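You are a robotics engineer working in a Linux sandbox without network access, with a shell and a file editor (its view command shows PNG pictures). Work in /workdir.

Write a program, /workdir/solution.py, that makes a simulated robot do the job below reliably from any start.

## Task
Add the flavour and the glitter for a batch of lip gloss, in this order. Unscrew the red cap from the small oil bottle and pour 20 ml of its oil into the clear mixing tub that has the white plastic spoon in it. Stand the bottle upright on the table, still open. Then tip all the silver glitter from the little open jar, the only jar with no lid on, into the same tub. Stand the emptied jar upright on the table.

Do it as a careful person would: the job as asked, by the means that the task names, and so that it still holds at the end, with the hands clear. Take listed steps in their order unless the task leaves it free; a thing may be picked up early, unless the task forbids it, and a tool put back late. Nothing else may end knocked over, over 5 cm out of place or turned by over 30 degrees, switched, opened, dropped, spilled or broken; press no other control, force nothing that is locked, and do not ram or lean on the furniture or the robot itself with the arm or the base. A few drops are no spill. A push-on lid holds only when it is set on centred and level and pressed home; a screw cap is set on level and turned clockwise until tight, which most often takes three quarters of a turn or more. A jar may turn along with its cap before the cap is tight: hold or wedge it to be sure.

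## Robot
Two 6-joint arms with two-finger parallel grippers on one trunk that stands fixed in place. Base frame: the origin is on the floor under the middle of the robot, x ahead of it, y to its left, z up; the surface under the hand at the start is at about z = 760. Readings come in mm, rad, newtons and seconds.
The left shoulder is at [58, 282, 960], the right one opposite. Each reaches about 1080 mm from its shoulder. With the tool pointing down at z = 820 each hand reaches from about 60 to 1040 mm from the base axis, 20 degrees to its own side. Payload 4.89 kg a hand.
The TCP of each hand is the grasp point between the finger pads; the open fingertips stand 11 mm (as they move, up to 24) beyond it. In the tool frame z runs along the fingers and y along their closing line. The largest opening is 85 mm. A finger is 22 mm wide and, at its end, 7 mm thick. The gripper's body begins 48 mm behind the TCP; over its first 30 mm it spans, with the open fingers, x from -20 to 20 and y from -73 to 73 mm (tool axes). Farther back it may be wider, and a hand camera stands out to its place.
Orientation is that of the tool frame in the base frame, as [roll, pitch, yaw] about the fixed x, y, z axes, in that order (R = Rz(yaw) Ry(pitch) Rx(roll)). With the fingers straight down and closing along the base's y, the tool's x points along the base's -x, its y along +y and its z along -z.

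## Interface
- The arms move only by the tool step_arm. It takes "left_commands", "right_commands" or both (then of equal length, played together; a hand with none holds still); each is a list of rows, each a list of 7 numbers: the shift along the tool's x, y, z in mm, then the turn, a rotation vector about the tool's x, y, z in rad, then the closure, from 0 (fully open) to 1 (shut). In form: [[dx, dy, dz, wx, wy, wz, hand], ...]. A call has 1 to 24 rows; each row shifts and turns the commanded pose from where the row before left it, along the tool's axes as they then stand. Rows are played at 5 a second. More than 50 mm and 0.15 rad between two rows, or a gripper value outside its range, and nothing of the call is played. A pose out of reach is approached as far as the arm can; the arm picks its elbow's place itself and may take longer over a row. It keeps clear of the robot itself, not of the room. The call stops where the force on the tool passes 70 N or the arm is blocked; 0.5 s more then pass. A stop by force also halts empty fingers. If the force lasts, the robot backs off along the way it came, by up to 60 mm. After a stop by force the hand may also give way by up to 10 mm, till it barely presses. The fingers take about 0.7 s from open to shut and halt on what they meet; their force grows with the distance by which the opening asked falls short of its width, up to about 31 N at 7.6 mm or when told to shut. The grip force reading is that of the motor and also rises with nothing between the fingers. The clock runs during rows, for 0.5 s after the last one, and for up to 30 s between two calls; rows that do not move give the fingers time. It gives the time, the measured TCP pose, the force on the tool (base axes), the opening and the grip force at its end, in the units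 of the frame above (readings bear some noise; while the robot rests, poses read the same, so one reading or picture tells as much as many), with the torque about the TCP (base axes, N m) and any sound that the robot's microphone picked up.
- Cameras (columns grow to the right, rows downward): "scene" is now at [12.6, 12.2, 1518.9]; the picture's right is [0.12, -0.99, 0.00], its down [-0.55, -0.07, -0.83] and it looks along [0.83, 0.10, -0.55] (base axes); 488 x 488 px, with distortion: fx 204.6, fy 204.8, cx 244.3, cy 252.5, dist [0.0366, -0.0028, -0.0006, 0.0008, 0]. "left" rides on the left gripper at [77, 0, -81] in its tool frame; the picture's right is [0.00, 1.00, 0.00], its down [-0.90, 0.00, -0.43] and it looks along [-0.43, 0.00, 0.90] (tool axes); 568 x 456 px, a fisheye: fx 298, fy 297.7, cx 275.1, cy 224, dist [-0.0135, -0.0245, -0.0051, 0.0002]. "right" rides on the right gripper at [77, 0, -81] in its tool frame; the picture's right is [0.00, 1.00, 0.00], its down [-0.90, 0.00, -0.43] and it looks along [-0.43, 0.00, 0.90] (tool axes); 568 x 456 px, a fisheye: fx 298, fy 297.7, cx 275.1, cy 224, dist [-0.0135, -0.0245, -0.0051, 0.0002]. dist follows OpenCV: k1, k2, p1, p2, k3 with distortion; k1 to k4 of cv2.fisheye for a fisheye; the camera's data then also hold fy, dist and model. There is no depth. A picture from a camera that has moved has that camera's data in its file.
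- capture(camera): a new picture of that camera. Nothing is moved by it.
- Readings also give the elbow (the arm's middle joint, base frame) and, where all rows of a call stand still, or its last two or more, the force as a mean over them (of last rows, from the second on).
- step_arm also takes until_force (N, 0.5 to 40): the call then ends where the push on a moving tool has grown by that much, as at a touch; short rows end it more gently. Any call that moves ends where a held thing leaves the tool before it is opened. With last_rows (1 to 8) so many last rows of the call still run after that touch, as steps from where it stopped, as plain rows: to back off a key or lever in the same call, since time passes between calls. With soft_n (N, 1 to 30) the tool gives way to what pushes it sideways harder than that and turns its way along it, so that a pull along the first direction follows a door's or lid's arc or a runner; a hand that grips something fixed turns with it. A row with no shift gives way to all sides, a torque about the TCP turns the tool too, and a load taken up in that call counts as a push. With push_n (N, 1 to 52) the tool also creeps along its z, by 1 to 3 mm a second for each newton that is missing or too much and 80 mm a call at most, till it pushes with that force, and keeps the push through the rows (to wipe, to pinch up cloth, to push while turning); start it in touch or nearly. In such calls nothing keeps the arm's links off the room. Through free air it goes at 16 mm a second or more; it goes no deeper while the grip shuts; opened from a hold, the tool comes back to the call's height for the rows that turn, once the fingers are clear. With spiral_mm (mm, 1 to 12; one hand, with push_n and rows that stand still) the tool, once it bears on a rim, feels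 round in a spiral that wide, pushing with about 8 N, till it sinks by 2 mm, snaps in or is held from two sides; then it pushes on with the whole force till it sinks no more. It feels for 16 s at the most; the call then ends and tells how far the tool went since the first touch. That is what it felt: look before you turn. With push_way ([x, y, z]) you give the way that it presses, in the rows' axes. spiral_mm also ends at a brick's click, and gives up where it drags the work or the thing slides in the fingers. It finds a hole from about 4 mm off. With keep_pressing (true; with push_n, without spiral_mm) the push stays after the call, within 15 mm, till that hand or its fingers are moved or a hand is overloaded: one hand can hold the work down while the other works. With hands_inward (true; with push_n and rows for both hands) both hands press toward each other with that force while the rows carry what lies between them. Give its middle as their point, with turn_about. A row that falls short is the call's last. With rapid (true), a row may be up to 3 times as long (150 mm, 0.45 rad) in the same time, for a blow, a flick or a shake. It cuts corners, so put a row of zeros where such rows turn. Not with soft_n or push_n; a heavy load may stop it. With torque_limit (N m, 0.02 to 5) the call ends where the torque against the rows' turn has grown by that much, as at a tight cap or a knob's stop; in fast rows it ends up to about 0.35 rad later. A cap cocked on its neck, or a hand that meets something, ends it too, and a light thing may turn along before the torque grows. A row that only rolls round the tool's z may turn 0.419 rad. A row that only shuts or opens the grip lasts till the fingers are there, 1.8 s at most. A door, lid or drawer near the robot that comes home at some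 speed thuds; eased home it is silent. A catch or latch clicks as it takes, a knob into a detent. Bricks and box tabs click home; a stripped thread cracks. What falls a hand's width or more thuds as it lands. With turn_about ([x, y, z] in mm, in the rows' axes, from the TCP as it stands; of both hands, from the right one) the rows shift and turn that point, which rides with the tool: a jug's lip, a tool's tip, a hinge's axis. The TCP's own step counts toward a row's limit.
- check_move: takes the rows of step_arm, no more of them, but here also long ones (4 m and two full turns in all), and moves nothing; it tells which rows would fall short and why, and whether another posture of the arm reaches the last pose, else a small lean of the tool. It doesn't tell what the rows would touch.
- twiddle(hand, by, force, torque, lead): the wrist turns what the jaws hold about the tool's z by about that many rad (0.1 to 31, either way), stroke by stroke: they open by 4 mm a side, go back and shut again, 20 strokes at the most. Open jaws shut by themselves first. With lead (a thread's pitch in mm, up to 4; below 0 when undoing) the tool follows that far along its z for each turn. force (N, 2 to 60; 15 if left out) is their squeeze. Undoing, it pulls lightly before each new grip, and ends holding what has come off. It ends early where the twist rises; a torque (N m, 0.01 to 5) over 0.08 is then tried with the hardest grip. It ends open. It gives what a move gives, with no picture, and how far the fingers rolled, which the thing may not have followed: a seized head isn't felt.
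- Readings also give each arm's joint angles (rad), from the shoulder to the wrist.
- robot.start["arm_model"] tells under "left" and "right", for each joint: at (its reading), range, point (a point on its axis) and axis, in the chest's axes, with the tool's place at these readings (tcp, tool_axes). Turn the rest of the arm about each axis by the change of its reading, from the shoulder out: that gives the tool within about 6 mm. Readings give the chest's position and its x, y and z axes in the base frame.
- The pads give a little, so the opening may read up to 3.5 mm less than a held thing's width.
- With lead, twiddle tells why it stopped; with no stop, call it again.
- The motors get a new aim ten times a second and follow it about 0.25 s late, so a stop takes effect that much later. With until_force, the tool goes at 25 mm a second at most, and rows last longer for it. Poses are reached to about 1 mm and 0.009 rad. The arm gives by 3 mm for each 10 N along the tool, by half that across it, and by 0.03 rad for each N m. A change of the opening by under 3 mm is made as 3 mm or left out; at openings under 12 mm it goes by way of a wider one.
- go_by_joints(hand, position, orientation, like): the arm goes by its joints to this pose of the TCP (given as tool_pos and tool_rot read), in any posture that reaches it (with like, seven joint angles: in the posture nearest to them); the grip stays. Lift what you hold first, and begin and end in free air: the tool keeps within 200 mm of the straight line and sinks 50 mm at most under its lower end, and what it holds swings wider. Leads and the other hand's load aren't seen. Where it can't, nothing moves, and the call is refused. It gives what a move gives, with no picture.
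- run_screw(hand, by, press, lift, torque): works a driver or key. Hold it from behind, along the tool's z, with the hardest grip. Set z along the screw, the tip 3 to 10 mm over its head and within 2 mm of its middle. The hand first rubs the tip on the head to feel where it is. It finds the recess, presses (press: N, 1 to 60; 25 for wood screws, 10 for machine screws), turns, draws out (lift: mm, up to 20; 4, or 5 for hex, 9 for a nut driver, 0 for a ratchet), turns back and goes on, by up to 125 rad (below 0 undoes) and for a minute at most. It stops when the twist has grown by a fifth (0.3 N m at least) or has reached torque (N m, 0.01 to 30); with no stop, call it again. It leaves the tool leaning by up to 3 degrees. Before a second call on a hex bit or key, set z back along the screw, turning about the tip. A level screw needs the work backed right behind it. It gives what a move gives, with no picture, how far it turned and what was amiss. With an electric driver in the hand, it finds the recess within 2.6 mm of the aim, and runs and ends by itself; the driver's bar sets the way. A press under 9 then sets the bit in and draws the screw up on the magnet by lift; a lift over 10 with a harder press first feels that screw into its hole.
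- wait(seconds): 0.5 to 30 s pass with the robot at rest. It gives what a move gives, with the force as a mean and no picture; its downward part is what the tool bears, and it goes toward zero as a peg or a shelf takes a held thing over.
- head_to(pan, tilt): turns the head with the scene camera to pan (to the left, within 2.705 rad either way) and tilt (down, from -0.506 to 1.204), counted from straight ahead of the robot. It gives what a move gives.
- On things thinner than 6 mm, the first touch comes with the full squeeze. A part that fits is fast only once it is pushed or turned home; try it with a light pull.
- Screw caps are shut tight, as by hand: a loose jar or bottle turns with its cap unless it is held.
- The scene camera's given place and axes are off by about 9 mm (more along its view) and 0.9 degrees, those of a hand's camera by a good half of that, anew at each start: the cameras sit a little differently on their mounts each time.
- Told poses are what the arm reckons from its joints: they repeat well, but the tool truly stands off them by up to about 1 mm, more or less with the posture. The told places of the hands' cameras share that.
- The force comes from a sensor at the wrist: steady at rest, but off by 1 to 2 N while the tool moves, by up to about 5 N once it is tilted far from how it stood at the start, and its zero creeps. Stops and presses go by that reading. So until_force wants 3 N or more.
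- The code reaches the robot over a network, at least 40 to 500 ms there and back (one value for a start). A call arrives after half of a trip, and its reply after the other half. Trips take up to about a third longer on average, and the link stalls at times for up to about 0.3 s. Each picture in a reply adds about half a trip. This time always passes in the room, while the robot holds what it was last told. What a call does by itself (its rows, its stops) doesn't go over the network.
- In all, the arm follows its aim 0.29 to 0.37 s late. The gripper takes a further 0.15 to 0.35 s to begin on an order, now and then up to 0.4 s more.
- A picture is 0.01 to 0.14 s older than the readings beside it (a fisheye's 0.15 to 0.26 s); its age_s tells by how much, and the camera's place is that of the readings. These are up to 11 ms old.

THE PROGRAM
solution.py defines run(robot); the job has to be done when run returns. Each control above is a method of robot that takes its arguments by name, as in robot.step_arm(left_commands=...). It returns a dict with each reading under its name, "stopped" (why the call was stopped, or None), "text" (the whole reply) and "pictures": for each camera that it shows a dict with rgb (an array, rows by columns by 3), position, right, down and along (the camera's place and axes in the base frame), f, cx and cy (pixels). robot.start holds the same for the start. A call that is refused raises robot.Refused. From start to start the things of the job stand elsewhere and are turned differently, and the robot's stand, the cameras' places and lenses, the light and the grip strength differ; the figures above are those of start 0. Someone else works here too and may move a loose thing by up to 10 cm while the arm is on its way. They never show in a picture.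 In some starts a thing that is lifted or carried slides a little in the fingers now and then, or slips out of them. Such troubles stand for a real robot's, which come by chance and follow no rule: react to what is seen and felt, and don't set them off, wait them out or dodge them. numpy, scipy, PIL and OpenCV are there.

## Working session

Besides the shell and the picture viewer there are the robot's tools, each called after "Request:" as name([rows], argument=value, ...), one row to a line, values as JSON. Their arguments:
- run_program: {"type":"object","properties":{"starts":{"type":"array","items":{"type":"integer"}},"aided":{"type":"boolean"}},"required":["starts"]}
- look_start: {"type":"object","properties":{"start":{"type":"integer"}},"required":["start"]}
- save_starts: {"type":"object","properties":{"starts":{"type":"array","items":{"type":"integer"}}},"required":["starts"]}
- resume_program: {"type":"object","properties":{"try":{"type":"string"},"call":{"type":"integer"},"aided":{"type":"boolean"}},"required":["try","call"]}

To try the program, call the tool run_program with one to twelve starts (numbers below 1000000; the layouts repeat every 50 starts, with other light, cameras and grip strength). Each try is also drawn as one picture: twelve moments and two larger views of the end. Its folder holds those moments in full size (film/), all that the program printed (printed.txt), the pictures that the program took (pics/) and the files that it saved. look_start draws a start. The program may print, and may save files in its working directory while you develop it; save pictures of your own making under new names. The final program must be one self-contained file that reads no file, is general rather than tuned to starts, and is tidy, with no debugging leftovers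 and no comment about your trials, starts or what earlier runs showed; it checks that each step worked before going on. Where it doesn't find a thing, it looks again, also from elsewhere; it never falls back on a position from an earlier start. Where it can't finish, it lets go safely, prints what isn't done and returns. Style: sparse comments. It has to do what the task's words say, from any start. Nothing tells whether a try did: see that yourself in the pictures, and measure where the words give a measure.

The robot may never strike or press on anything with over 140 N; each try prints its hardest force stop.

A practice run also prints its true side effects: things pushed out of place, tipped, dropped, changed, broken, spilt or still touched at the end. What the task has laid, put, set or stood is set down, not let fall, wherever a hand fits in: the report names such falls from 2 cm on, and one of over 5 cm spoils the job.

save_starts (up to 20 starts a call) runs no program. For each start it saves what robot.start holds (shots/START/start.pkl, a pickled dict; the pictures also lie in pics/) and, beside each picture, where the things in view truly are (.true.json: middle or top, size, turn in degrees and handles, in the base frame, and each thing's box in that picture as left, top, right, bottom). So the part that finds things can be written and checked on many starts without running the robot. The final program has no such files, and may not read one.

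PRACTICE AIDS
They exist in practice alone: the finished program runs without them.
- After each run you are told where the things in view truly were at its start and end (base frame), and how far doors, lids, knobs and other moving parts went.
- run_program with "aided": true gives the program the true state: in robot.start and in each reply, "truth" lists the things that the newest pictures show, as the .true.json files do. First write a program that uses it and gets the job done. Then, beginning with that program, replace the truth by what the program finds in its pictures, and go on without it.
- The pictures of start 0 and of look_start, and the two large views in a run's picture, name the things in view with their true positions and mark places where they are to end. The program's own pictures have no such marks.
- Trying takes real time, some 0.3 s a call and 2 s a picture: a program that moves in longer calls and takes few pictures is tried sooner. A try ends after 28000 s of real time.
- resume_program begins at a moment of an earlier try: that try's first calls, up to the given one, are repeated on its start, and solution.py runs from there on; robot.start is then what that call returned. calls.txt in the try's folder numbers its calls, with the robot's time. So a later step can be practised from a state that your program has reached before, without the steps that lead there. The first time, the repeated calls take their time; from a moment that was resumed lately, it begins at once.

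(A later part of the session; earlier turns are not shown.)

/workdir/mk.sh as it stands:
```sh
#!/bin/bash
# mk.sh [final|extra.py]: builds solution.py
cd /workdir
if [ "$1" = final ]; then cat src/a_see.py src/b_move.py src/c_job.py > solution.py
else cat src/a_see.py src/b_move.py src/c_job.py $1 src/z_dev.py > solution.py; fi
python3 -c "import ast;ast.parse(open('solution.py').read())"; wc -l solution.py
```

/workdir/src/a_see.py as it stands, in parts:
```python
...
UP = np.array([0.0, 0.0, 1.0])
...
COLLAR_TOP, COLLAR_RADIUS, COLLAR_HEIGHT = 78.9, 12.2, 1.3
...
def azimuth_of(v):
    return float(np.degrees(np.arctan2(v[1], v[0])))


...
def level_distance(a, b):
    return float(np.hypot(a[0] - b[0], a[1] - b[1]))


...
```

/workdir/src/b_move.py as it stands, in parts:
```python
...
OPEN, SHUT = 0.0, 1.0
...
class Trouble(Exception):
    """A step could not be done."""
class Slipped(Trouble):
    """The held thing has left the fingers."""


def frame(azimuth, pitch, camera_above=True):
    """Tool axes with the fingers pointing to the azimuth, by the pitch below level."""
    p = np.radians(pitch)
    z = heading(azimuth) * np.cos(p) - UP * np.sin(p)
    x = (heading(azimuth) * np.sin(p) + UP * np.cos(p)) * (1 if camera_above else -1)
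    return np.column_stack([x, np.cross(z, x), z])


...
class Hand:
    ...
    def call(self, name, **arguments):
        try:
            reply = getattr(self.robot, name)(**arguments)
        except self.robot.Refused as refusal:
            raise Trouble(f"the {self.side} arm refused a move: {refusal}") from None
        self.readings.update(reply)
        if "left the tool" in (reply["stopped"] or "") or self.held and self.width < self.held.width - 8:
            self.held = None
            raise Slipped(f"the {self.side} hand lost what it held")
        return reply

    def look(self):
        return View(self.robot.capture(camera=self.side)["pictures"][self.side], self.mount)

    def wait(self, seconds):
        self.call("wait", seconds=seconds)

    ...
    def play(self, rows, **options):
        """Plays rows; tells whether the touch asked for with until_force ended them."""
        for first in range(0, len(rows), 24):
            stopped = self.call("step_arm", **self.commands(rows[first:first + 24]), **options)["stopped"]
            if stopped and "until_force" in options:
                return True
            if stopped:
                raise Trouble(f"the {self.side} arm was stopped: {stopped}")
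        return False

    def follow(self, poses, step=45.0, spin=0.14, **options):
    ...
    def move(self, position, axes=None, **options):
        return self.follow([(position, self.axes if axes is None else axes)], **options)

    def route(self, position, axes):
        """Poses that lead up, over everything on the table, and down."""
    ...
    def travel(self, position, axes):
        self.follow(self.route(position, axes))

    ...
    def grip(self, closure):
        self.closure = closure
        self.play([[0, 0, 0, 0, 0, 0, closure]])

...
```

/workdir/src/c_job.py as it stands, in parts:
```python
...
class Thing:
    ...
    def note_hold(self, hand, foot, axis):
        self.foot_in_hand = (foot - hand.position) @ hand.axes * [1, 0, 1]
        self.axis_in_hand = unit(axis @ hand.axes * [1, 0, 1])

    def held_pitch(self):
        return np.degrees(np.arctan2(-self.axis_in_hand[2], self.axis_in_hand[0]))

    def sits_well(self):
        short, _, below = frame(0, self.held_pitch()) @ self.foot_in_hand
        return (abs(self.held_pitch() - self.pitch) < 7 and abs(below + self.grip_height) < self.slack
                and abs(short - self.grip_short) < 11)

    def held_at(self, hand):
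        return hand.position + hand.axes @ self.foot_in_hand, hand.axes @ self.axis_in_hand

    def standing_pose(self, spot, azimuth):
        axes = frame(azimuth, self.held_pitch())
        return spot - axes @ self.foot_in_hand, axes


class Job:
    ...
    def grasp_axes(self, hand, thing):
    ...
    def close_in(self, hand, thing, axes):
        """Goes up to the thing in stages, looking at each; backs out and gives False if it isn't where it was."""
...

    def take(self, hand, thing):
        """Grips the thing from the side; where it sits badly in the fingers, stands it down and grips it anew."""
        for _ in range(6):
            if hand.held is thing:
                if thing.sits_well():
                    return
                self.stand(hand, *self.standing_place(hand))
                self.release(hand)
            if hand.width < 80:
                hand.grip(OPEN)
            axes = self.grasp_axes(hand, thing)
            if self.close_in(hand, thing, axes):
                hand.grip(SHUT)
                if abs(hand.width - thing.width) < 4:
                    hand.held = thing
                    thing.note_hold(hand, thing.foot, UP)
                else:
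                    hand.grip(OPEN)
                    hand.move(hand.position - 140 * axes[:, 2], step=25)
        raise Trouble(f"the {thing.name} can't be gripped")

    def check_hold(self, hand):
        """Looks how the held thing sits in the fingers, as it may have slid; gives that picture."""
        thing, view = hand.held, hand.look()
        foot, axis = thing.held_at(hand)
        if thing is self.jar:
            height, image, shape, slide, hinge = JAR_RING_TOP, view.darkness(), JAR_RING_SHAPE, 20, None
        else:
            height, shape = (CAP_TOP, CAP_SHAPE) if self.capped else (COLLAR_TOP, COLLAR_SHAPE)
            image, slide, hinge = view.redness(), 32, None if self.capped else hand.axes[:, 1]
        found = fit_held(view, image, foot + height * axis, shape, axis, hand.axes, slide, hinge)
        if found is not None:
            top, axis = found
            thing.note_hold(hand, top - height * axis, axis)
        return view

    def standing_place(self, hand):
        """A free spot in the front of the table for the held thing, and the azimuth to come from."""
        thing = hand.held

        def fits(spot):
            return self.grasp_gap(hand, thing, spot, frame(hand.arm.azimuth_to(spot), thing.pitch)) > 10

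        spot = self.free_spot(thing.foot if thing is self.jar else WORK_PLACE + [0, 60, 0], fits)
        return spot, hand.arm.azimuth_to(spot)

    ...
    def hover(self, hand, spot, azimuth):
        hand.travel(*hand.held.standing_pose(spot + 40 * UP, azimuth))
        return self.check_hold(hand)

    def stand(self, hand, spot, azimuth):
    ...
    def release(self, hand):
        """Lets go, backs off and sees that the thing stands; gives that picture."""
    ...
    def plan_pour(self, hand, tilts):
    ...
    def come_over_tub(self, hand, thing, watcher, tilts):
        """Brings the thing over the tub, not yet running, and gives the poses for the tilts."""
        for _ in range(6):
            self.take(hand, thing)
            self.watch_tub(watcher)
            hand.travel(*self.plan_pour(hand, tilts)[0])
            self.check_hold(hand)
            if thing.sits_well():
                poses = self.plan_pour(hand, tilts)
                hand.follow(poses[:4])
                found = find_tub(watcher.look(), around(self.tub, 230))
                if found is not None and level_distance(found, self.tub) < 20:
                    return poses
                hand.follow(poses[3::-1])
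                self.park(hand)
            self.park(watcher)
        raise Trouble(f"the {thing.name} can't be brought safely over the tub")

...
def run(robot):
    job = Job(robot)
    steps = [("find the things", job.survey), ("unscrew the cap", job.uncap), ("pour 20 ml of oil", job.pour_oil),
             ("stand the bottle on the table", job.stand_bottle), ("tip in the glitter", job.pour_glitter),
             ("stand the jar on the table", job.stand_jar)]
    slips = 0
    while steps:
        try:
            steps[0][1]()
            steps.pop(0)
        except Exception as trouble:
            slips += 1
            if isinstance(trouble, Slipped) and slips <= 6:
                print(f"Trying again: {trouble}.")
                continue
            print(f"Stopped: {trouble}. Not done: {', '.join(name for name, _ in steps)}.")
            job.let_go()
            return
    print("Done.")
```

Request:
run_program(starts=[1262,1374,1475,1576,1677,1778,1879,352,655,1972,2058,2156])

```text
start 1262: the program ran to its end; ended at 254 s after 173 calls; force stops 0; side effects: none; picture: runs/024_start1262/film.png
truly, at the start (base frame, mm): cherry oil bottle middle [620.0, 178.0, 806.0], turned 115.0 degrees; mixing tub middle [860.0, 0.0, 799.0], turned -76.0 degrees; work table top [875.0, -50.0, 760.0], turned -90.0 degrees; glitter jar middle [677.0, -193.0, 776.0], turned -126.0 degrees; lid middle [620.0, 178.0, 849.0], turned 115.0 degrees; lid middle [600.0, -350.0, 764.0], turned -90.0 degrees
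truly, at the end (base frame, mm): cherry oil bottle middle [653.0, 277.0, 806.0], turned 115.0 degrees; mixing tub middle [860.0, 0.0, 799.0], turned -76.0 degrees; work table top [875.0, -50.0, 760.0], turned -90.0 degrees; glitter jar middle [662.0, -142.0, 776.0], turned -116.0 degrees; lid middle [600.0, -350.0, 764.0], turned -90.0 degrees; kitchen scale tare button middle [774.0, 355.0, 779.0], slid to -0.0 (shut 0.0, open 2.0); pigment pouch middle [811.0, -431.0, 763.0], turned -86.0 degrees; pigment pouch middle [808.0, -538.0, 763.0], turned -93.0 degrees; kitchen scale middle [860.0, 410.0, 769.0], turned -90.0 degrees; red pouch zip middle [852.0, -428.0, 763.0], turned to -0.0 degrees (shut 0.0, open 70.0); purple pouch zip middle [850.0, -540.0, 763.0], turned to -0.0 degrees (shut 0.0, open 70.0); lid middle [890.0, 610.0, 849.0], turned -81.0 degrees
truly, parts that move: kitchen scale tare button slides from 0 (shut) to 2 (open) mm: -0 at the start, -0 to -0 on the way, -0 at the end; blue pouch zip turns from 0 (shut) to 70 (open) degrees: -0 at the start, -0 to -0 on the way, -0 at the end; red pouch zip turns from 0 (shut) to 70 (open) degrees: -0 at the start, -0 to -0 on the way, -0 at the end; purple pouch zip turns from 0 (shut) to 70 (open) degrees: -0 at the start, -0 to -0 on the way, -0 at the end; alcohol spray trigger turns from 0 (shut) to 20 (open) degrees: -0 at the start, -0 to -0 on the way, -0 at the end; filler lever turns from 0 (shut) to 50 (open) degrees: -0 at the start, -0 to -0 on the way, -0 at the end; oil pump slides from 0 (shut) to 13 (open) mm: -0 at the start, -0 to -0 on the way, -0 at the end
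Trying again: the left hand lost what it held.
Oil poured: 19 g by the scale, about 21 ml.
Done.
t 254.2 weights 51 32 tilt 92.61290322580646

start 1374: the program ran to its end; ended at 262 s after 173 calls; force stops 0; side effects: none; picture: runs/024_start1374/film.png
truly, at the start (base frame, mm): cherry oil bottle middle [672.0, -82.0, 806.0], turned -178.0 degrees; mixing tub middle [910.0, 0.0, 799.0], turned -76.0 degrees; work table top [925.0, -50.0, 760.0], turned -90.0 degrees; glitter jar middle [590.0, 13.0, 776.0], turned -94.0 degrees; lid middle [672.0, -82.0, 849.0], turned -178.0 degrees; lid middle [650.0, -350.0, 764.0], turned -90.0 degrees
truly, at the end (base frame, mm): cherry oil bottle middle [652.0, 278.0, 806.0], turned 168.0 degrees; mixing tub middle [910.0, 0.0, 799.0], turned -76.0 degrees; work table top [925.0, -50.0, 760.0], turned -90.0 degrees; glitter jar middle [628.0, 46.0, 776.0], turned -98.0 degrees; lid middle [650.0, -350.0, 764.0], turned -90.0 degrees; kitchen scale tare button middle [824.0, 355.0, 779.0], slid to -0.0 (shut 0.0, open 2.0); pigment pouch middle [861.0, -431.0, 763.0], turned -86.0 degrees; pigment pouch middle [858.0, -538.0, 763.0], turned -93.0 degrees; lid middle [830.0, 650.0, 791.0], turned -87.0 degrees; glitter jar middle [830.0, 650.0, 776.0], turned -87.0 degrees; kitchen scale middle [910.0, 410.0, 769.0], turned -90.0 degrees; red pouch zip middle [902.0, -428.0, 763.0], turned to -0.0 degrees (shut 0.0, open 70.0)
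truly, parts that move: kitchen scale tare button slides from 0 (shut) to 2 (open) mm: -0 at the start, -0 to -0 on the way, -0 at the end; blue pouch zip turns from 0 (shut) to 70 (open) degrees: -0 at the start, -0 to -0 on the way, -0 at the end; red pouch zip turns from 0 (shut) to 70 (open) degrees: -0 at the start, -0 to -0 on the way, -0 at the end; purple pouch zip turns from 0 (shut) to 70 (open) degrees: -0 at the start, -0 to -0 on the way, -0 at the end; alcohol spray trigger turns from 0 (shut) to 20 (open) degrees: -0 at the start, -0 to -0 on the way, -0 at the end
Trying again: the left hand lost what it held.
Oil poured: 19 g by the scale, about 21 ml.
Done.
t 261.6 weights 50 31 tilt 93.3

start 1475: the program ran to its end; ended at 278 s after 184 calls; force stops 0; side effects: none; picture: runs/024_start1475/film.png
truly, at the start (base frame, mm): cherry oil bottle middle [673.0, -27.0, 806.0], turned -46.0 degrees; mixing tub middle [960.0, 0.0, 799.0], turned -76.0 degrees; work table top [975.0, -50.0, 760.0], turned -90.0 degrees; glitter jar middle [802.0, -257.0, 776.0], turned 114.0 degrees; lid middle [673.0, -27.0, 849.0], turned -46.0 degrees; lid middle [700.0, -350.0, 764.0], turned -90.0 degrees
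truly, at the end (base frame, mm): cherry oil bottle middle [652.0, 278.0, 806.0], turned -33.0 degrees; mixing tub middle [960.0, 0.0, 799.0], turned -76.0 degrees; work table top [975.0, -50.0, 760.0], turned -90.0 degrees; glitter jar middle [789.0, -311.0, 776.0], turned 109.0 degrees; lid middle [700.0, -350.0, 764.0], turned -90.0 degrees; kitchen scale tare button middle [874.0, 355.0, 779.0], slid to -0.0 (shut 0.0, open 2.0); pigment pouch middle [911.0, -431.0, 763.0], turned -86.0 degrees
truly, parts that move: kitchen scale tare button slides from 0 (shut) to 2 (open) mm: -0 at the start, -0 to -0 on the way, -0 at the end; blue pouch zip turns from 0 (shut) to 70 (open) degrees: -0 at the start, -0 to -0 on the way, -0 at the end; red pouch zip turns from 0 (shut) to 70 (open) degrees: -0 at the start, -0 to -0 on the way, -0 at the end; purple pouch zip turns from 0 (shut) to 70 (open) degrees: -0 at the start, -0 to -0 on the way, -0 at the end; oil pump slides from 0 (shut) to 13 (open) mm: -0 at the start, -0 to -0 on the way, -0 at the end
Oil poured: 18 g by the scale, about 20 ml.
Done.
t 278.4 weights 50 32 tilt 93.3

start 1576: the program ran to its end; ended at 286 s after 163 calls; force stops 0; side effects: none; picture: runs/024_start1576/film.png
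truly, at the start (base frame, mm): cherry oil bottle middle [727.0, 300.0, 806.0], turned 88.0 degrees; mixing tub middle [910.0, 0.0, 799.0], turned -76.0 degrees; work table top [925.0, -50.0, 760.0], turned -90.0 degrees; glitter jar middle [708.0, -44.0, 776.0], turned 132.0 degrees; lid middle [650.0, -350.0, 764.0], turned -90.0 degrees; lid middle [727.0, 300.0, 849.0], turned 88.0 degrees
truly, at the end (base frame, mm): cherry oil bottle middle [651.0, 278.0, 806.0], turned 77.0 degrees; mixing tub middle [910.0, 0.0, 799.0], turned -76.0 degrees; work table top [925.0, -50.0, 760.0], turned -90.0 degrees; glitter jar middle [658.0, -63.0, 776.0], turned 133.0 degrees; lid middle [650.0, -350.0, 764.0], turned -90.0 degrees; kitchen scale tare button middle [824.0, 355.0, 779.0], slid to -0.0 (shut 0.0, open 2.0); pigment pouch middle [861.0, -431.0, 763.0], turned -86.0 degrees; pigment pouch middle [858.0, -538.0, 763.0], turned -93.0 degrees; kitchen scale middle [910.0, 410.0, 769.0], turned -90.0 degrees; red pouch zip middle [902.0, -428.0, 763.0], turned to -0.0 degrees (shut 0.0, open 70.0)
truly, parts that move: kitchen scale tare button slides from 0 (shut) to 2 (open) mm: -0 at the start, -0 to -0 on the way, -0 at the end; blue pouch zip turns from 0 (shut) to 70 (open) degrees: -0 at the start, -0 to -0 on the way, -0 at the end; red pouch zip turns from 0 (shut) to 70 (open) degrees: -0 at the start, -0 to -0 on the way, -0 at the end; purple pouch zip turns from 0 (shut) to 70 (open) degrees: -0 at the start, -0 to -0 on the way, -0 at the end; alcohol spray trigger turns from 0 (shut) to 20 (open) degrees: -0 at the start, -0 to -0 on the way, -0 at the end; oil pump slides from 0 (shut) to 13 (open) mm: -0 at the start, -0 to -0 on the way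, -0 at the end
Oil poured: 19 g by the scale, about 21 ml.
Done.
t 286.2 weights 50 31 tilt 93.3

start 1677: the program ran to its end; ended at 263 s after 163 calls; force stops 0; side effects: none; picture: runs/024_start1677/film.png
truly, at the start (base frame, mm): cherry oil bottle middle [694.0, 336.0, 806.0], turned 10.0 degrees; mixing tub middle [960.0, -50.0, 799.0], turned -76.0 degrees; work table top [975.0, -100.0, 760.0], turned -90.0 degrees; glitter jar middle [673.0, 14.0, 776.0], turned -23.0 degrees; lid middle [694.0, 336.0, 849.0], turned 10.0 degrees; kitchen scale tare button middle [874.0, 305.0, 779.0], slid to -0.0 (shut 0.0, open 2.0)
truly, at the end (base frame, mm): cherry oil bottle middle [653.0, 278.0, 806.0], turned 2.0 degrees; mixing tub middle [960.0, -50.0, 799.0], turned -76.0 degrees; work table top [975.0, -100.0, 760.0], turned -90.0 degrees; glitter jar middle [616.0, 28.0, 776.0], turned -20.0 degrees; lid middle [700.0, -400.0, 764.0], turned -90.0 degrees; kitchen scale tare button middle [874.0, 305.0, 779.0], slid to -0.0 (shut 0.0, open 2.0); lid middle [880.0, 600.0, 791.0], turned -87.0 degrees
truly, parts that move: kitchen scale tare button slides from 0 (shut) to 2 (open) mm: -0 at the start, -0 to -0 on the way, -0 at the end; blue pouch zip turns from 0 (shut) to 70 (open) degrees: -0 at the start, -0 to -0 on the way, -0 at the end; red pouch zip turns from 0 (shut) to 70 (open) degrees: -0 at the start, -0 to -0 on the way, -0 at the end; oil pump slides from 0 (shut) to 13 (open) mm: -0 at the start, -0 to -0 on the way, -0 at the end; purple pouch zip turns from 0 (shut) to 70 (open) degrees: -0 at the start, -0 to -0 on the way, -0 at the end
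Oil poured: 19 g by the scale, about 21 ml.
Done.
t 263.3 weights 50 31 tilt 93.3

start 1778: the program ran to its end; ended at 254 s after 162 calls; force stops 0; side effects: none; picture: runs/024_start1778/film.png
truly, at the start (base frame, mm): cherry oil bottle middle [786.0, 75.0, 806.0], turned -63.0 degrees; mixing tub middle [960.0, -50.0, 799.0], turned -76.0 degrees; work table top [975.0, -100.0, 760.0], turned -90.0 degrees; glitter jar middle [706.0, -96.0, 776.0], turned -29.0 degrees; lid middle [786.0, 75.0, 849.0], turned -63.0 degrees; lid middle [700.0, -400.0, 764.0], turned -90.0 degrees
truly, at the end (base frame, mm): cherry oil bottle middle [650.0, 279.0, 806.0], turned -55.0 degrees; mixing tub middle [960.0, -50.0, 799.0], turned -76.0 degrees; work table top [975.0, -100.0, 760.0], turned -90.0 degrees; glitter jar middle [652.0, -117.0, 776.0], turned -29.0 degrees; lid middle [700.0, -400.0, 764.0], turned -90.0 degrees; kitchen scale tare button middle [874.0, 305.0, 779.0], slid to -0.0 (shut 0.0, open 2.0); lid middle [880.0, 600.0, 791.0], turned -87.0 degrees
truly, parts that move: kitchen scale tare button slides from 0 (shut) to 2 (open) mm: -0 at the start, -0 to -0 on the way, -0 at the end; blue pouch zip turns from 0 (shut) to 70 (open) degrees: -0 at the start, -0 to -0 on the way, -0 at the end; red pouch zip turns from 0 (shut) to 70 (open) degrees: -0 at the start, -0 to -0 on the way, -0 at the end; oil pump slides from 0 (shut) to 13 (open) mm: -0 at the start, -0 to -0 on the way, -0 at the end; purple pouch zip turns from 0 (shut) to 70 (open) degrees: -0 at the start, -0 to -0 on the way, -0 at the end
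Oil poured: 18 g by the scale, about 20 ml.
Done.
t 254.1 weights 51 33 tilt 92.61290322580646

start 1879: the program ran to its end; ended at 260 s after 176 calls; force stops 0; side effects: cherry oil was dropped, not set down; picture: runs/024_start1879/film.png
truly, at the start (base frame, mm): cherry oil bottle middle [706.0, 93.0, 806.0], turned -45.0 degrees; mixing tub middle [860.0, 50.0, 799.0], turned -76.0 degrees; work table top [875.0, 0.0, 760.0], turned -90.0 degrees; glitter jar middle [630.0, -39.0, 776.0], turned -67.0 degrees; lid middle [706.0, 93.0, 849.0], turned -45.0 degrees
truly, at the end (base frame, mm): cherry oil bottle middle [652.0, 278.0, 806.0], turned -41.0 degrees; mixing tub middle [860.0, 50.0, 799.0], turned -76.0 degrees; work table top [875.0, 0.0, 760.0], turned -90.0 degrees; glitter jar middle [657.0, -88.0, 776.0], turned -72.0 degrees; lid middle [600.0, -300.0, 764.0], turned -90.0 degrees; kitchen scale tare button middle [774.0, 405.0, 779.0], slid to -0.0 (shut 0.0, open 2.0); pigment pouch middle [808.0, -488.0, 763.0], turned -93.0 degrees; pigment pouch middle [811.0, -381.0, 763.0], turned -86.0 degrees; kitchen scale middle [860.0, 460.0, 769.0], turned -90.0 degrees; purple pouch zip middle [850.0, -490.0, 763.0], turned to -0.0 degrees (shut 0.0, open 70.0); red pouch zip middle [852.0, -378.0, 763.0], turned to -0.0 degrees (shut 0.0, open 70.0); mini spatula middle [780.0, -657.0, 763.0], turned -95.0 degrees; lid middle [554.0, 85.0, 767.0], turned -22.0 degrees
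truly, parts that move: kitchen scale tare button slides from 0 (shut) to 2 (open) mm: -0 at the start, -0 to -0 on the way, -0 at the end; blue pouch zip turns from 0 (shut) to 70 (open) degrees: -0 at the start, -0 to -0 on the way, -0 at the end; purple pouch zip turns from 0 (shut) to 70 (open) degrees: -0 at the start, -0 to -0 on the way, -0 at the end; red pouch zip turns from 0 (shut) to 70 (open) degrees: -0 at the start, -0 to -0 on the way, -0 at the end; alcohol spray trigger turns from 0 (shut) to 20 (open) degrees: -0 at the start, -0 to -0 on the way, -0 at the end; filler lever turns from 0 (shut) to 50 (open) degrees: -0 at the start, -0 to -0 on the way, -0 at the end
Trying again: the left hand lost what it held.
Oil poured: 19 g by the scale, about 21 ml.
Done.
t 259.6 weights 50 31 tilt 93.3

start 352: the program ran to its end; ended at 75 s after 59 calls; force stops 0; side effects: cherry oil tipped; picture: runs/024_start352/film.png
truly, at the start (base frame, mm): cherry oil bottle middle [640.0, 288.0, 806.0], turned -58.0 degrees; mixing tub middle [860.0, 50.0, 799.0], turned -76.0 degrees; work table top [875.0, 0.0, 760.0], turned -90.0 degrees; glitter jar middle [691.0, -179.0, 776.0], turned -131.0 degrees; lid middle [640.0, 288.0, 849.0], turned -58.0 degrees; kitchen scale tare button middle [774.0, 405.0, 779.0], slid to -0.0 (shut 0.0, open 2.0); lid middle [600.0, -300.0, 764.0], turned -90.0 degrees; kitchen scale middle [860.0, 460.0, 769.0], turned -90.0 degrees
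truly, at the end (base frame, mm): cherry oil bottle middle [607.0, 259.0, 778.0], turned 69.0 degrees; mixing tub middle [860.0, 50.0, 799.0], turned -76.0 degrees; work table top [875.0, 0.0, 760.0], turned -90.0 degrees; glitter jar middle [691.0, -179.0, 776.0], turned -131.0 degrees; lid middle [567.0, 275.0, 778.0], turned 69.0 degrees; lid middle [600.0, -300.0, 764.0], turned -90.0 degrees; kitchen scale tare button middle [774.0, 405.0, 779.0], slid to -0.0 (shut 0.0, open 2.0); pigment pouch middle [808.0, -488.0, 763.0], turned -93.0 degrees; pigment pouch middle [811.0, -381.0, 763.0], turned -86.0 degrees; kitchen scale middle [860.0, 460.0, 769.0], turned -90.0 degrees; purple pouch zip middle [850.0, -490.0, 763.0], turned to -0.0 degrees (shut 0.0, open 70.0); red pouch zip middle [852.0, -378.0, 763.0], turned to -0.0 degrees (shut 0.0, open 70.0); mini spatula middle [780.0, -657.0, 763.0], turned -95.0 degrees; lid middle [780.0, 700.0, 791.0], turned -87.0 degrees; glitter jar middle [780.0, 700.0, 776.0], turned -87.0 degrees; lid middle [890.0, 660.0, 849.0], turned -81.0 degrees
truly, parts that move: kitchen scale tare button slides from 0 (shut) to 2 (open) mm: -0 at the start, -0 to -0 on the way, -0 at the end; blue pouch zip turns from 0 (shut) to 70 (open) degrees: -0 at the start, -0 to -0 on the way, -0 at the end; red pouch zip turns from 0 (shut) to 70 (open) degrees: -0 at the start, -0 to -0 on the way, -0 at the end; purple pouch zip turns from 0 (shut) to 70 (open) degrees: -0 at the start, -0 to -0 on the way, -0 at the end
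Trying again: the left hand lost what it held.
Stopped: the bottle can't be found. Not done: unscrew the cap, pour 20 ml of oil, stand the bottle on the table, tip in the glitter, stand the jar on the table.
t 74.5 weights None None tilt None

start 655: the program ran to its end; ended at 262 s after 169 calls; force stops 0; side effects: none; picture: runs/024_start655/film.png
truly, at the start (base frame, mm): cherry oil bottle middle [514.0, 336.0, 806.0], turned 21.0 degrees; mixing tub middle [860.0, 0.0, 799.0], turned -76.0 degrees; work table top [875.0, -50.0, 760.0], turned -90.0 degrees; glitter jar middle [517.0, -116.0, 776.0], turned -144.0 degrees; lid middle [514.0, 336.0, 849.0], turned 21.0 degrees
truly, at the end (base frame, mm): cherry oil bottle middle [652.0, 278.0, 806.0], turned -3.0 degrees; mixing tub middle [860.0, 0.0, 799.0], turned -76.0 degrees; work table top [875.0, -50.0, 760.0], turned -90.0 degrees; glitter jar middle [500.0, -58.0, 776.0], turned -133.0 degrees; lid middle [600.0, -350.0, 764.0], turned -90.0 degrees; kitchen scale tare button middle [774.0, 355.0, 779.0], slid to -0.0 (shut 0.0, open 2.0); pigment pouch middle [811.0, -431.0, 763.0], turned -86.0 degrees; pigment pouch middle [808.0, -538.0, 763.0], turned -93.0 degrees; lid middle [780.0, 650.0, 791.0], turned -87.0 degrees; kitchen scale middle [860.0, 410.0, 769.0], turned -90.0 degrees; red pouch zip middle [853.0, -428.0, 763.0], turned to -0.0 degrees (shut 0.0, open 70.0); purple pouch zip middle [850.0, -540.0, 763.0], turned to -0.0 degrees (shut 0.0, open 70.0); lid middle [890.0, 610.0, 849.0], turned -81.0 degrees
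truly, parts that move: kitchen scale tare button slides from 0 (shut) to 2 (open) mm: -0 at the start, -0 to -0 on the way, -0 at the end; blue pouch zip turns from 0 (shut) to 70 (open) degrees: -0 at the start, -0 to -0 on the way, -0 at the end; red pouch zip turns from 0 (shut) to 70 (open) degrees: -0 at the start, -0 to -0 on the way, -0 at the end; purple pouch zip turns from 0 (shut) to 70 (open) degrees: -0 at the start, -0 to -0 on the way, -0 at the end; alcohol spray trigger turns from 0 (shut) to 20 (open) degrees: -0 at the start, -0 to -0 on the way, -0 at the end; oil pump slides from 0 (shut) to 13 (open) mm: -0 at the start, -0 to -0 on the way, -0 at the end
Oil poured: 18 g by the scale, about 20 ml.
Done.
t 261.9 weights 51 33 tilt 92.61290322580646

start 1972: the program ran to its end; ended at 257 s after 162 calls; force stops 0; side effects: none; picture: runs/024_start1972/film.png
truly, at the start (base frame, mm): cherry oil bottle middle [603.0, -56.0, 806.0], turned -12.0 degrees; mixing tub middle [860.0, -50.0, 799.0], turned -76.0 degrees; work table top [875.0, -100.0, 760.0], turned -90.0 degrees; glitter jar middle [669.0, -74.0, 776.0], turned -166.0 degrees; lid middle [603.0, -56.0, 849.0], turned -12.0 degrees
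truly, at the end (base frame, mm): cherry oil bottle middle [652.0, 277.0, 806.0], turned 14.0 degrees; mixing tub middle [860.0, -50.0, 799.0], turned -76.0 degrees; work table top [875.0, -100.0, 760.0], turned -90.0 degrees; glitter jar middle [650.0, -124.0, 776.0], turned -169.0 degrees; lid middle [600.0, -400.0, 764.0], turned -90.0 degrees; kitchen scale tare button middle [774.0, 305.0, 779.0], slid to -0.0 (shut 0.0, open 2.0); lid middle [780.0, 600.0, 791.0], turned -87.0 degrees; pigment pouch middle [811.0, -481.0, 763.0], turned -86.0 degrees; glitter jar middle [780.0, 600.0, 776.0], turned -87.0 degrees; lid middle [890.0, 560.0, 849.0], turned -81.0 degrees; pigment pouch middle [808.0, -588.0, 763.0], turned -93.0 degrees; red pouch zip middle [852.0, -478.0, 763.0], turned to -0.0 degrees (shut 0.0, open 70.0); kitchen scale middle [860.0, 360.0, 769.0], turned -90.0 degrees; vanilla oil bottle middle [890.0, 560.0, 806.0], turned -81.0 degrees; purple pouch zip middle [849.0, -590.0, 763.0], turned to -0.0 degrees (shut 0.0, open 70.0)
truly, parts that move: kitchen scale tare button slides from 0 (shut) to 2 (open) mm: -0 at the start, -0 to -0 on the way, -0 at the end; blue pouch zip turns from 0 (shut) to 70 (open) degrees: -0 at the start, -0 to -0 on the way, -0 at the end; red pouch zip turns from 0 (shut) to 70 (open) degrees: -0 at the start, -0 to -0 on the way, -0 at the end; purple pouch zip turns from 0 (shut) to 70 (open) degrees: -0 at the start, -0 to -0 on the way, -0 at the end; oil pump slides from 0 (shut) to 13 (open) mm: -0 at the start, -0 to -0 on the way, -0 at the end
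Oil poured: 19 g by the scale, about 21 ml.
Done.
t 257.4 weights 50 31 tilt 93.3

start 2058: the program ran to its end; ended at 284 s after 185 calls; force stops 0; side effects: none; picture: runs/024_start2058/film.png
truly, at the start (base frame, mm): cherry oil bottle middle [770.0, 231.0, 806.0], turned -132.0 degrees; mixing tub middle [960.0, 0.0, 799.0], turned -76.0 degrees; work table top [975.0, -50.0, 760.0], turned -90.0 degrees; glitter jar middle [604.0, 13.0, 776.0], turned 78.0 degrees; lid middle [770.0, 231.0, 849.0], turned -132.0 degrees
truly, at the end (base frame, mm): cherry oil bottle middle [653.0, 277.0, 806.0], turned -122.0 degrees; mixing tub middle [960.0, 0.0, 799.0], turned -76.0 degrees; work table top [975.0, -50.0, 760.0], turned -90.0 degrees; glitter jar middle [615.0, 63.0, 776.0], turned 82.0 degrees; lid middle [700.0, -350.0, 764.0], turned -90.0 degrees; kitchen scale tare button middle [874.0, 355.0, 779.0], slid to -0.0 (shut 0.0, open 2.0); pigment pouch middle [911.0, -431.0, 763.0], turned -86.0 degrees
truly, parts that move: kitchen scale tare button slides from 0 (shut) to 2 (open) mm: -0 at the start, -0 to -0 on the way, -0 at the end; blue pouch zip turns from 0 (shut) to 70 (open) degrees: -0 at the start, -0 to -0 on the way, -0 at the end; red pouch zip turns from 0 (shut) to 70 (open) degrees: -0 at the start, -0 to -0 on the way, -0 at the end; purple pouch zip turns from 0 (shut) to 70 (open) degrees: -0 at the start, -0 to -0 on the way, -0 at the end; oil pump slides from 0 (shut) to 13 (open) mm: -0 at the start, -0 to -0 on the way, -0 at the end
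Oil poured: 19 g by the scale, about 21 ml.
Done.
t 284.4 weights 51 32 tilt 92.61290322580646

start 2156: the program ran to its end; ended at 316 s after 189 calls; force stops 0; side effects: none; picture: runs/024_start2156/film.png
truly, at the start (base frame, mm): cherry oil bottle middle [801.0, -38.0, 806.0], turned 178.0 degrees; mixing tub middle [960.0, 0.0, 799.0], turned -76.0 degrees; work table top [975.0, -50.0, 760.0], turned -90.0 degrees; glitter jar middle [741.0, 28.0, 776.0], turned 156.0 degrees
truly, at the end (base frame, mm): cherry oil bottle middle [653.0, 277.0, 806.0], turned -173.0 degrees; mixing tub middle [960.0, 0.0, 799.0], turned -76.0 degrees; work table top [975.0, -50.0, 760.0], turned -90.0 degrees; glitter jar middle [747.0, 73.0, 776.0], turned 159.0 degrees; lid middle [700.0, -350.0, 764.0], turned -90.0 degrees; kitchen scale tare button middle [874.0, 355.0, 779.0], slid to -0.0 (shut 0.0, open 2.0); pigment pouch middle [911.0, -431.0, 763.0], turned -86.0 degrees
truly, parts that move: kitchen scale tare button slides from 0 (shut) to 2 (open) mm: -0 at the start, -0 to -0 on the way, -0 at the end; blue pouch zip turns from 0 (shut) to 70 (open) degrees: -0 at the start, -0 to -0 on the way, -0 at the end; red pouch zip turns from 0 (shut) to 70 (open) degrees: -0 at the start, -0 to -0 on the way, -0 at the end; purple pouch zip turns from 0 (shut) to 70 (open) degrees: -0 at the start, -0 to -0 on the way, -0 at the end; oil pump slides from 0 (shut) to 13 (open) mm: -0 at the start, -0 to -0 on the way, -0 at the end
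Oil poured: 18 g by the scale, about 20 ml.
Done.
t 315.4 weights 50 32 tilt 93.3
```

```bash
cd /workdir; for s in 352 1879 1262 1374; do echo == $s; grep -a -v "^     =\|PIC" runs/024_start$s/log.txt | grep -a -B3 -A2 "left the tool" | cut -c1-170; done; echo; grep -a -v "^     =\|PIC" runs/023_start251/log.txt | grep -a -B2 "left the tool" | cut -c1-170; grep -a -A1 "PIC.*close_in" runs/024_start1879/log.txt | grep -a "= find_c" | head -12
```

```text
== 352
== 1879
108.6 r uncap>travel n13 [619.5, -280.1, 1051.3] w85.2 F[0.7, 0.8, 0.2] 
112.1 r uncap>take_side_posture n0 [559.8, -549.9, 1019.8] w85.2 F[-1.3, -0.2, -3.7] 
114.2 r uncap>take_side_posture>move n6 [660.3, -330.0, 1020.4] w85.2 F[-0.6, -0.6, -2.9] 
116.0 l pour_oil>weigh>travel n6 [624.4, 319.5, 930.2] w0.0 F[1.4, -1.3, -1.1] stopped in row 6 (left hand): the held thing left the tool; the commanded pose is now the m
117.7 l pour_oil>weigh>take>grip n1 [624.4, 319.5, 930.2] w85.2 F[1.2, -1.2, -1.6] 
119.6 l pour_oil>weigh>take>close_in>travel n5 [523.1, 262.1, 846.5] w85.2 F[1.5, -1.2, -1.6] 
== 1262
107.8 r uncap>travel n12 [620.2, -280.1, 1050.2] w85.1 F[0.3, 0.3, 0.1] 
111.3 r uncap>take_side_posture n0 [559.8, -550.4, 1020.1] w85.1 F[1.8, -0.5, -2.5] 
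113.2 r uncap>take_side_posture>move n6 [660.3, -329.2, 1019.4] w85.1 F[1.2, -0.6, -2.8] 
114.7 l pour_oil>weigh>travel n6 [642.3, 236.0, 929.6] w0.0 F[-1.3, 6.0, 1.0] stopped in row 4 (left hand): the held thing left the tool; the commanded pose is now the me
116.5 l pour_oil>weigh>take>grip n1 [642.1, 235.9, 929.7] w84.7 F[-1.7, 5.3, 0.7] 
118.3 l pour_oil>weigh>take>close_in>travel n5 [524.4, 264.8, 846.1] w84.7 F[-2.1, 6.1, 1.3] 
== 1374
112.7 r uncap>travel n10 [619.5, -280.1, 1050.1] w85.1 F[0.3, 0.3, -0.1] 
116.2 r uncap>take_side_posture n0 [560.2, -550.5, 1020.0] w85.1 F[0.0, 1.6, 1.3] 
118.1 r uncap>take_side_posture>move n6 [658.8, -328.6, 1020.4] w85.1 F[-0.4, 1.1, 1.1] 
119.5 l pour_oil>weigh>travel n6 [655.0, 228.8, 930.0] w0.0 F[2.3, -0.1, 0.4] stopped in row 4 (left hand): the held thing left the tool; the commanded pose is now the me
121.2 l pour_oil>weigh>take>grip n1 [655.2, 228.9, 929.9] w85.1 F[2.3, 0.2, 1.0] 
123.0 l pour_oil>weigh>take>close_in>travel n5 [524.3, 260.4, 846.7] w85.1 F[2.7, 0.5, 1.1] 

40.7 l uncap>hold_for_opening>take>close_in>move n2 [750.5, -5.9, 805.0] w85.1 F[-0.9, 2.8, -1.3] 
43.4 l uncap>hold_for_opening>take>grip n1 [750.4, -5.8, 804.9] w35.3 F[-0.8, 2.8, -1.1] 
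45.4 l uncap>hold_for_opening>stand>hover>travel n11 [741.2, 14.2, 930.5] w0.0 F[-1.0, 2.5, -1.4] stopped in row 4 (left hand): the held thing left the tool; the commande
     = find_cap (array([704.536,  93.504, 856.582]), 1.0)
     = find_cap (array([705.309,  93.   , 855.678]), 1.0)
     = find_cap (array([704.751,  92.98 , 856.708]), 0.96875)
     = find_collar [639.307 262.626 840.048]
     = find_collar [638.85  263.162 839.508]
     = find_collar [639.687 262.3   839.783]
     = find_collar [639.885 262.55  839.658]
     = find_collar [861.057 460.756 857.314]
     = find_collar [859.445 462.412 857.594]
     = find_collar [860.163 461.932 857.93 ]
     = find_collar [860.744 461.743 857.282]
     = find_collar [860.346 462.906 857.394]
```

```bash
cd /workdir && grep -a -v "^     = \(find_jar\|find_cap\|solve\)" runs/024_start352/log.txt | sed -n '24,62p' | cut -c1-170
```

```text
  PIC 9 left uncap>hold_for_opening>take>close_in {}
42.8 l uncap>hold_for_opening>take>close_in>move n2 [640.9, 287.2, 805.2] w85.1 F[-0.8, -1.7, 0.6] 
  PIC 10 left uncap>hold_for_opening>take>close_in {}
45.0 l uncap>hold_for_opening>take>grip n1 [640.8, 287.4, 805.1] w34.4 F[-0.9, -1.9, 1.1] 
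47.7 l uncap>hold_for_opening>stand>hover>travel n7 [650.2, 218.2, 846.0] w22.1 F[0.2, -1.1, 2.9] 
49.6 l uncap>hold_for_opening>take>grip n1 [649.8, 218.0, 845.9] w85.1 F[0.0, -1.7, 1.3] 
52.3 l uncap>hold_for_opening>take>close_in>travel n8 [510.4, 317.6, 846.7] w85.1 F[0.0, -2.2, 1.1] 
  PIC 11 left uncap>hold_for_opening>take>close_in {}
53.7 l uncap>hold_for_opening>take>close_in>move n1 [510.4, 316.4, 845.0] w85.1 F[0.2, -2.0, 0.5] 
56.2 l uncap>hold_for_opening>take>close_in>search>look_at>travel n7 [452.8, 329.7, 990.3] w85.1 F[0.4, -1.0, 0.3] 
  PIC 12 left uncap>hold_for_opening>take>close_in>search>look_at {}
58.5 l uncap>hold_for_opening>take>close_in>search>look_at>travel n4 [452.8, 246.1, 989.9] w85.1 F[0.5, -0.8, 0.3] 
  PIC 13 left uncap>hold_for_opening>take>close_in>search>look_at {}
61.4 l uncap>hold_for_opening>take>close_in>search>look_at>travel n7 [488.3, 405.1, 989.3] w85.1 F[-0.4, -0.9, 0.6] 
  PIC 14 left uncap>hold_for_opening>take>close_in>search>look_at {}
64.0 l uncap>hold_for_opening>take>close_in>search>look_at>travel n6 [448.3, 444.8, 990.5] w85.1 F[1.0, -1.4, 1.1] 
  PIC 15 left uncap>hold_for_opening>take>close_in>search>look_at {}
66.6 l uncap>hold_for_opening>take>close_in>search>look_at>travel n6 [469.1, 205.6, 989.3] w85.1 F[-0.1, -0.8, 0.5] 
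  PIC 16 left uncap>hold_for_opening>take>close_in>search>look_at {}
69.1 l uncap>hold_for_opening>take>close_in>search>look_at>travel n4 [369.7, 324.5, 1031.4] w85.1 F[0.6, -0.6, 0.6] 
  PIC 17 left uncap>hold_for_opening>take>close_in>search>look_at {}
71.5 l uncap>hold_for_opening>take>close_in>search>look_at>travel n5 [571.2, 322.0, 989.1] w85.1 F[-0.2, -0.9, 0.7] 
  PIC 18 left uncap>hold_for_opening>take>close_in>search>look_at {}
73.0 r let_go>park>travel n1 [560.6, -429.4, 1049.9] w85.1 F[-0.4, -0.9, -0.1] 
74.5 l let_go>park>travel n3 [560.3, 430.3, 1049.5] w85.1 F[0.4, -2.2, 1.2] 
```

```bash
cd /workdir && python3 - <<'EOF'
def sub(path, old, new):
    s = open(path).read()
    assert s.count(old) == 1, (path, old[:60], s.count(old))
    open(path, 'w').write(s.replace(old, new))
A, B, C = 'src/a_see.py', 'src/b_move.py', 'src/c_job.py'
sub(B, '''        if "left the tool" in (reply["stopped"] or "") or self.held and self.width < self.held.width - 8:
            self.held = None
            raise Slipped(f"the {self.side} hand lost what it held")
''', '''        if self.held and self.width < 12:
            thing, self.held = self.held, None
            raise Slipped(f"the {thing.name} slipped out of the fingers")
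''')
sub(B, '''            if stopped and "until_force" in options:
''', '''            if stopped and "left the tool" in stopped:
                self.wait(0.5)
                raise Slipped(f"the {self.side} hand's hold gave way")
            if stopped and "until_force" in options:
''')
sub(B, '''    """The held thing has left the fingers."""''', '''    """The held thing has left the fingers, or nearly so."""''')
sub(B, "self.follow(self.route(position, axes))", "self.follow(self.route(position, axes), step=25 if self.held else 45)")
sub(C, '''    def sits_well(self):
        short, _, below = frame(0, self.held_pitch()) @ self.foot_in_hand
        return (abs(self.held_pitch() - self.pitch) < 7 and abs(below + self.grip_height) < self.slack
                and abs(short - self.grip_short) < 11)
''', '''    def has_slid(self):
        short, _, below = frame(0, self.held_pitch()) @ self.foot_in_hand
        return abs(below + self.grip_height) > self.slack or abs(short - self.grip_short) > 11

    def sits_well(self):
        return abs(self.held_pitch() - self.pitch) < 7 and not self.has_slid()
''')
s = open(C).read()
a, b = s.index('    def take(self'), s.index('    def check_hold')
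s = s[:a] + '''    def grasp(self, hand, thing):
        if hand.width < 80:
            hand.grip(OPEN)
        for _ in range(5):
            axes = self.grasp_axes(hand, thing)
            if self.close_in(hand, thing, axes):
                hand.grip(SHUT)
                if abs(hand.width - thing.width) < 4:
                    hand.held = thing
                    thing.note_hold(hand, thing.foot, UP)
                    return
                hand.grip(OPEN)
                hand.move(hand.position - 140 * axes[:, 2], step=25)
        raise Trouble(f"the {thing.name} can't be gripped")

    def take(self, hand, thing):
        """Picks the thing up from the side; where it sits badly in the fingers, stands it down and grips it anew."""
        for _ in range(6):
            if hand.held is None:
                self.grasp(hand, thing)
            at_its_place = np.linalg.norm(thing.held_at(hand)[0] - thing.foot) < 10
            if at_its_place:
                hand.move(hand.position + 30 * UP, step=8)
            self.check_hold(hand)
            if thing.sits_well():
                return
            if at_its_place and thing.has_slid():
                self.stand(hand, thing.foot, azimuth_of(hand.axes[:, 2]))
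            else:
                self.stand(hand, *self.standing_place(hand))
            self.release(hand)
        raise Trouble(f"the {thing.name} doesn't stay put in the fingers")

''' + s[b:]
open(C, 'w').write(s)
sub(C, '''        thing, view = hand.held, hand.look()
        foot, axis = thing.held_at(hand)
''', '''        thing, view = hand.held, hand.look()
        if thing is self.bottle and hand.width < thing.width - 5:  # caught by its neck
            thing.foot_in_hand = -COLLAR_TOP * thing.axis_in_hand
            return view
        foot, axis = thing.held_at(hand)
''')
sub(C, "hand.travel(*hand.held.standing_pose(spot + 40 * UP, azimuth))\n        return self.check_hold(hand)\n",
       "hand.travel(*hand.held.standing_pose(spot + 50 * UP, azimuth))\n        return self.check_hold(hand)\n")
sub(C, '''        thing = hand.held
        self.hover(hand, spot, azimuth)
''', '''        thing = hand.held
        if level_distance(thing.held_at(hand)[0], spot) > 15:
            self.hover(hand, spot, azimuth)
''')
sub(C, '''            hand.travel(*self.plan_pour(hand, tilts)[0])
''', '''            position, axes = self.plan_pour(hand, tilts)[0]
            hand.travel(position + 35 * UP, axes)
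''')
sub(C, '''                poses = self.plan_pour(hand, tilts)
                hand.follow(poses[:4])
''', '''                poses = self.plan_pour(hand, tilts)
                hand.follow(poses[:4], step=20)
''')
sub(C, "if isinstance(trouble, Slipped) and slips <= 6:", "if isinstance(trouble, Slipped) and slips <= 8:")
EOF
./mk.sh; grep -n "def hold_for_opening" -A22 src/c_job.py; grep -n "def weigh" -A20 src/c_job.py | tail -8
```

```text
1214 solution.py
308:    def hold_for_opening(self):
309-        left, right, bottle = self.left, self.right, self.bottle
310-        axes = frame(HOLDING_AZIMUTH, bottle.pitch)
311-
312-        def fits(spot):
313-            return (self.grasp_gap(left, bottle, spot, axes) > 15
314-                    and right.arm.reaches([(spot + 180 * UP, CAP_GRIP_AXES)], TOP_POSTURE))
315-
316-        self.take(left, bottle)
317-        self.stand(left, self.free_spot(WORK_PLACE, fits), HOLDING_AZIMUTH)
318-        left.held = None
319-        left.grip(0.35)
320-        left.move(*self.grasp_poses(bottle, bottle.foot, axes)[-1], step=8)
321-        left.grip(SHUT)
322-        if abs(left.width - bottle.width) > 4:
323-            raise Slipped("the bottle isn't between the fingers")
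324-        left.held = bottle
325-
326-    def unscrew(self):
327-        right = self.right
328-        grip = self.bottle.foot + (CAP_TOP + 10.5) * UP
329-        loose, swing, rise = 0.55, 0.75, 0.7
330-        right.closure = loose
453-        self.take(left, bottle)
454-        middle, azimuth = self.display
455-        left.travel(at_height(middle, TRAVEL_HEIGHT) - 210 * heading(azimuth + 42), frame(azimuth - 5, bottle.pitch))
456-        self.display = display(left.look()) or self.search(left, "scale", display, middle)
457-        self.stand(left, self.scale_middle(), self.display[1] - 5)
458-        return reading(self.release(left)) or self.search(left, "scale's reading", reading, self.display[0])
459-
460-    def pour_oil(self):
```

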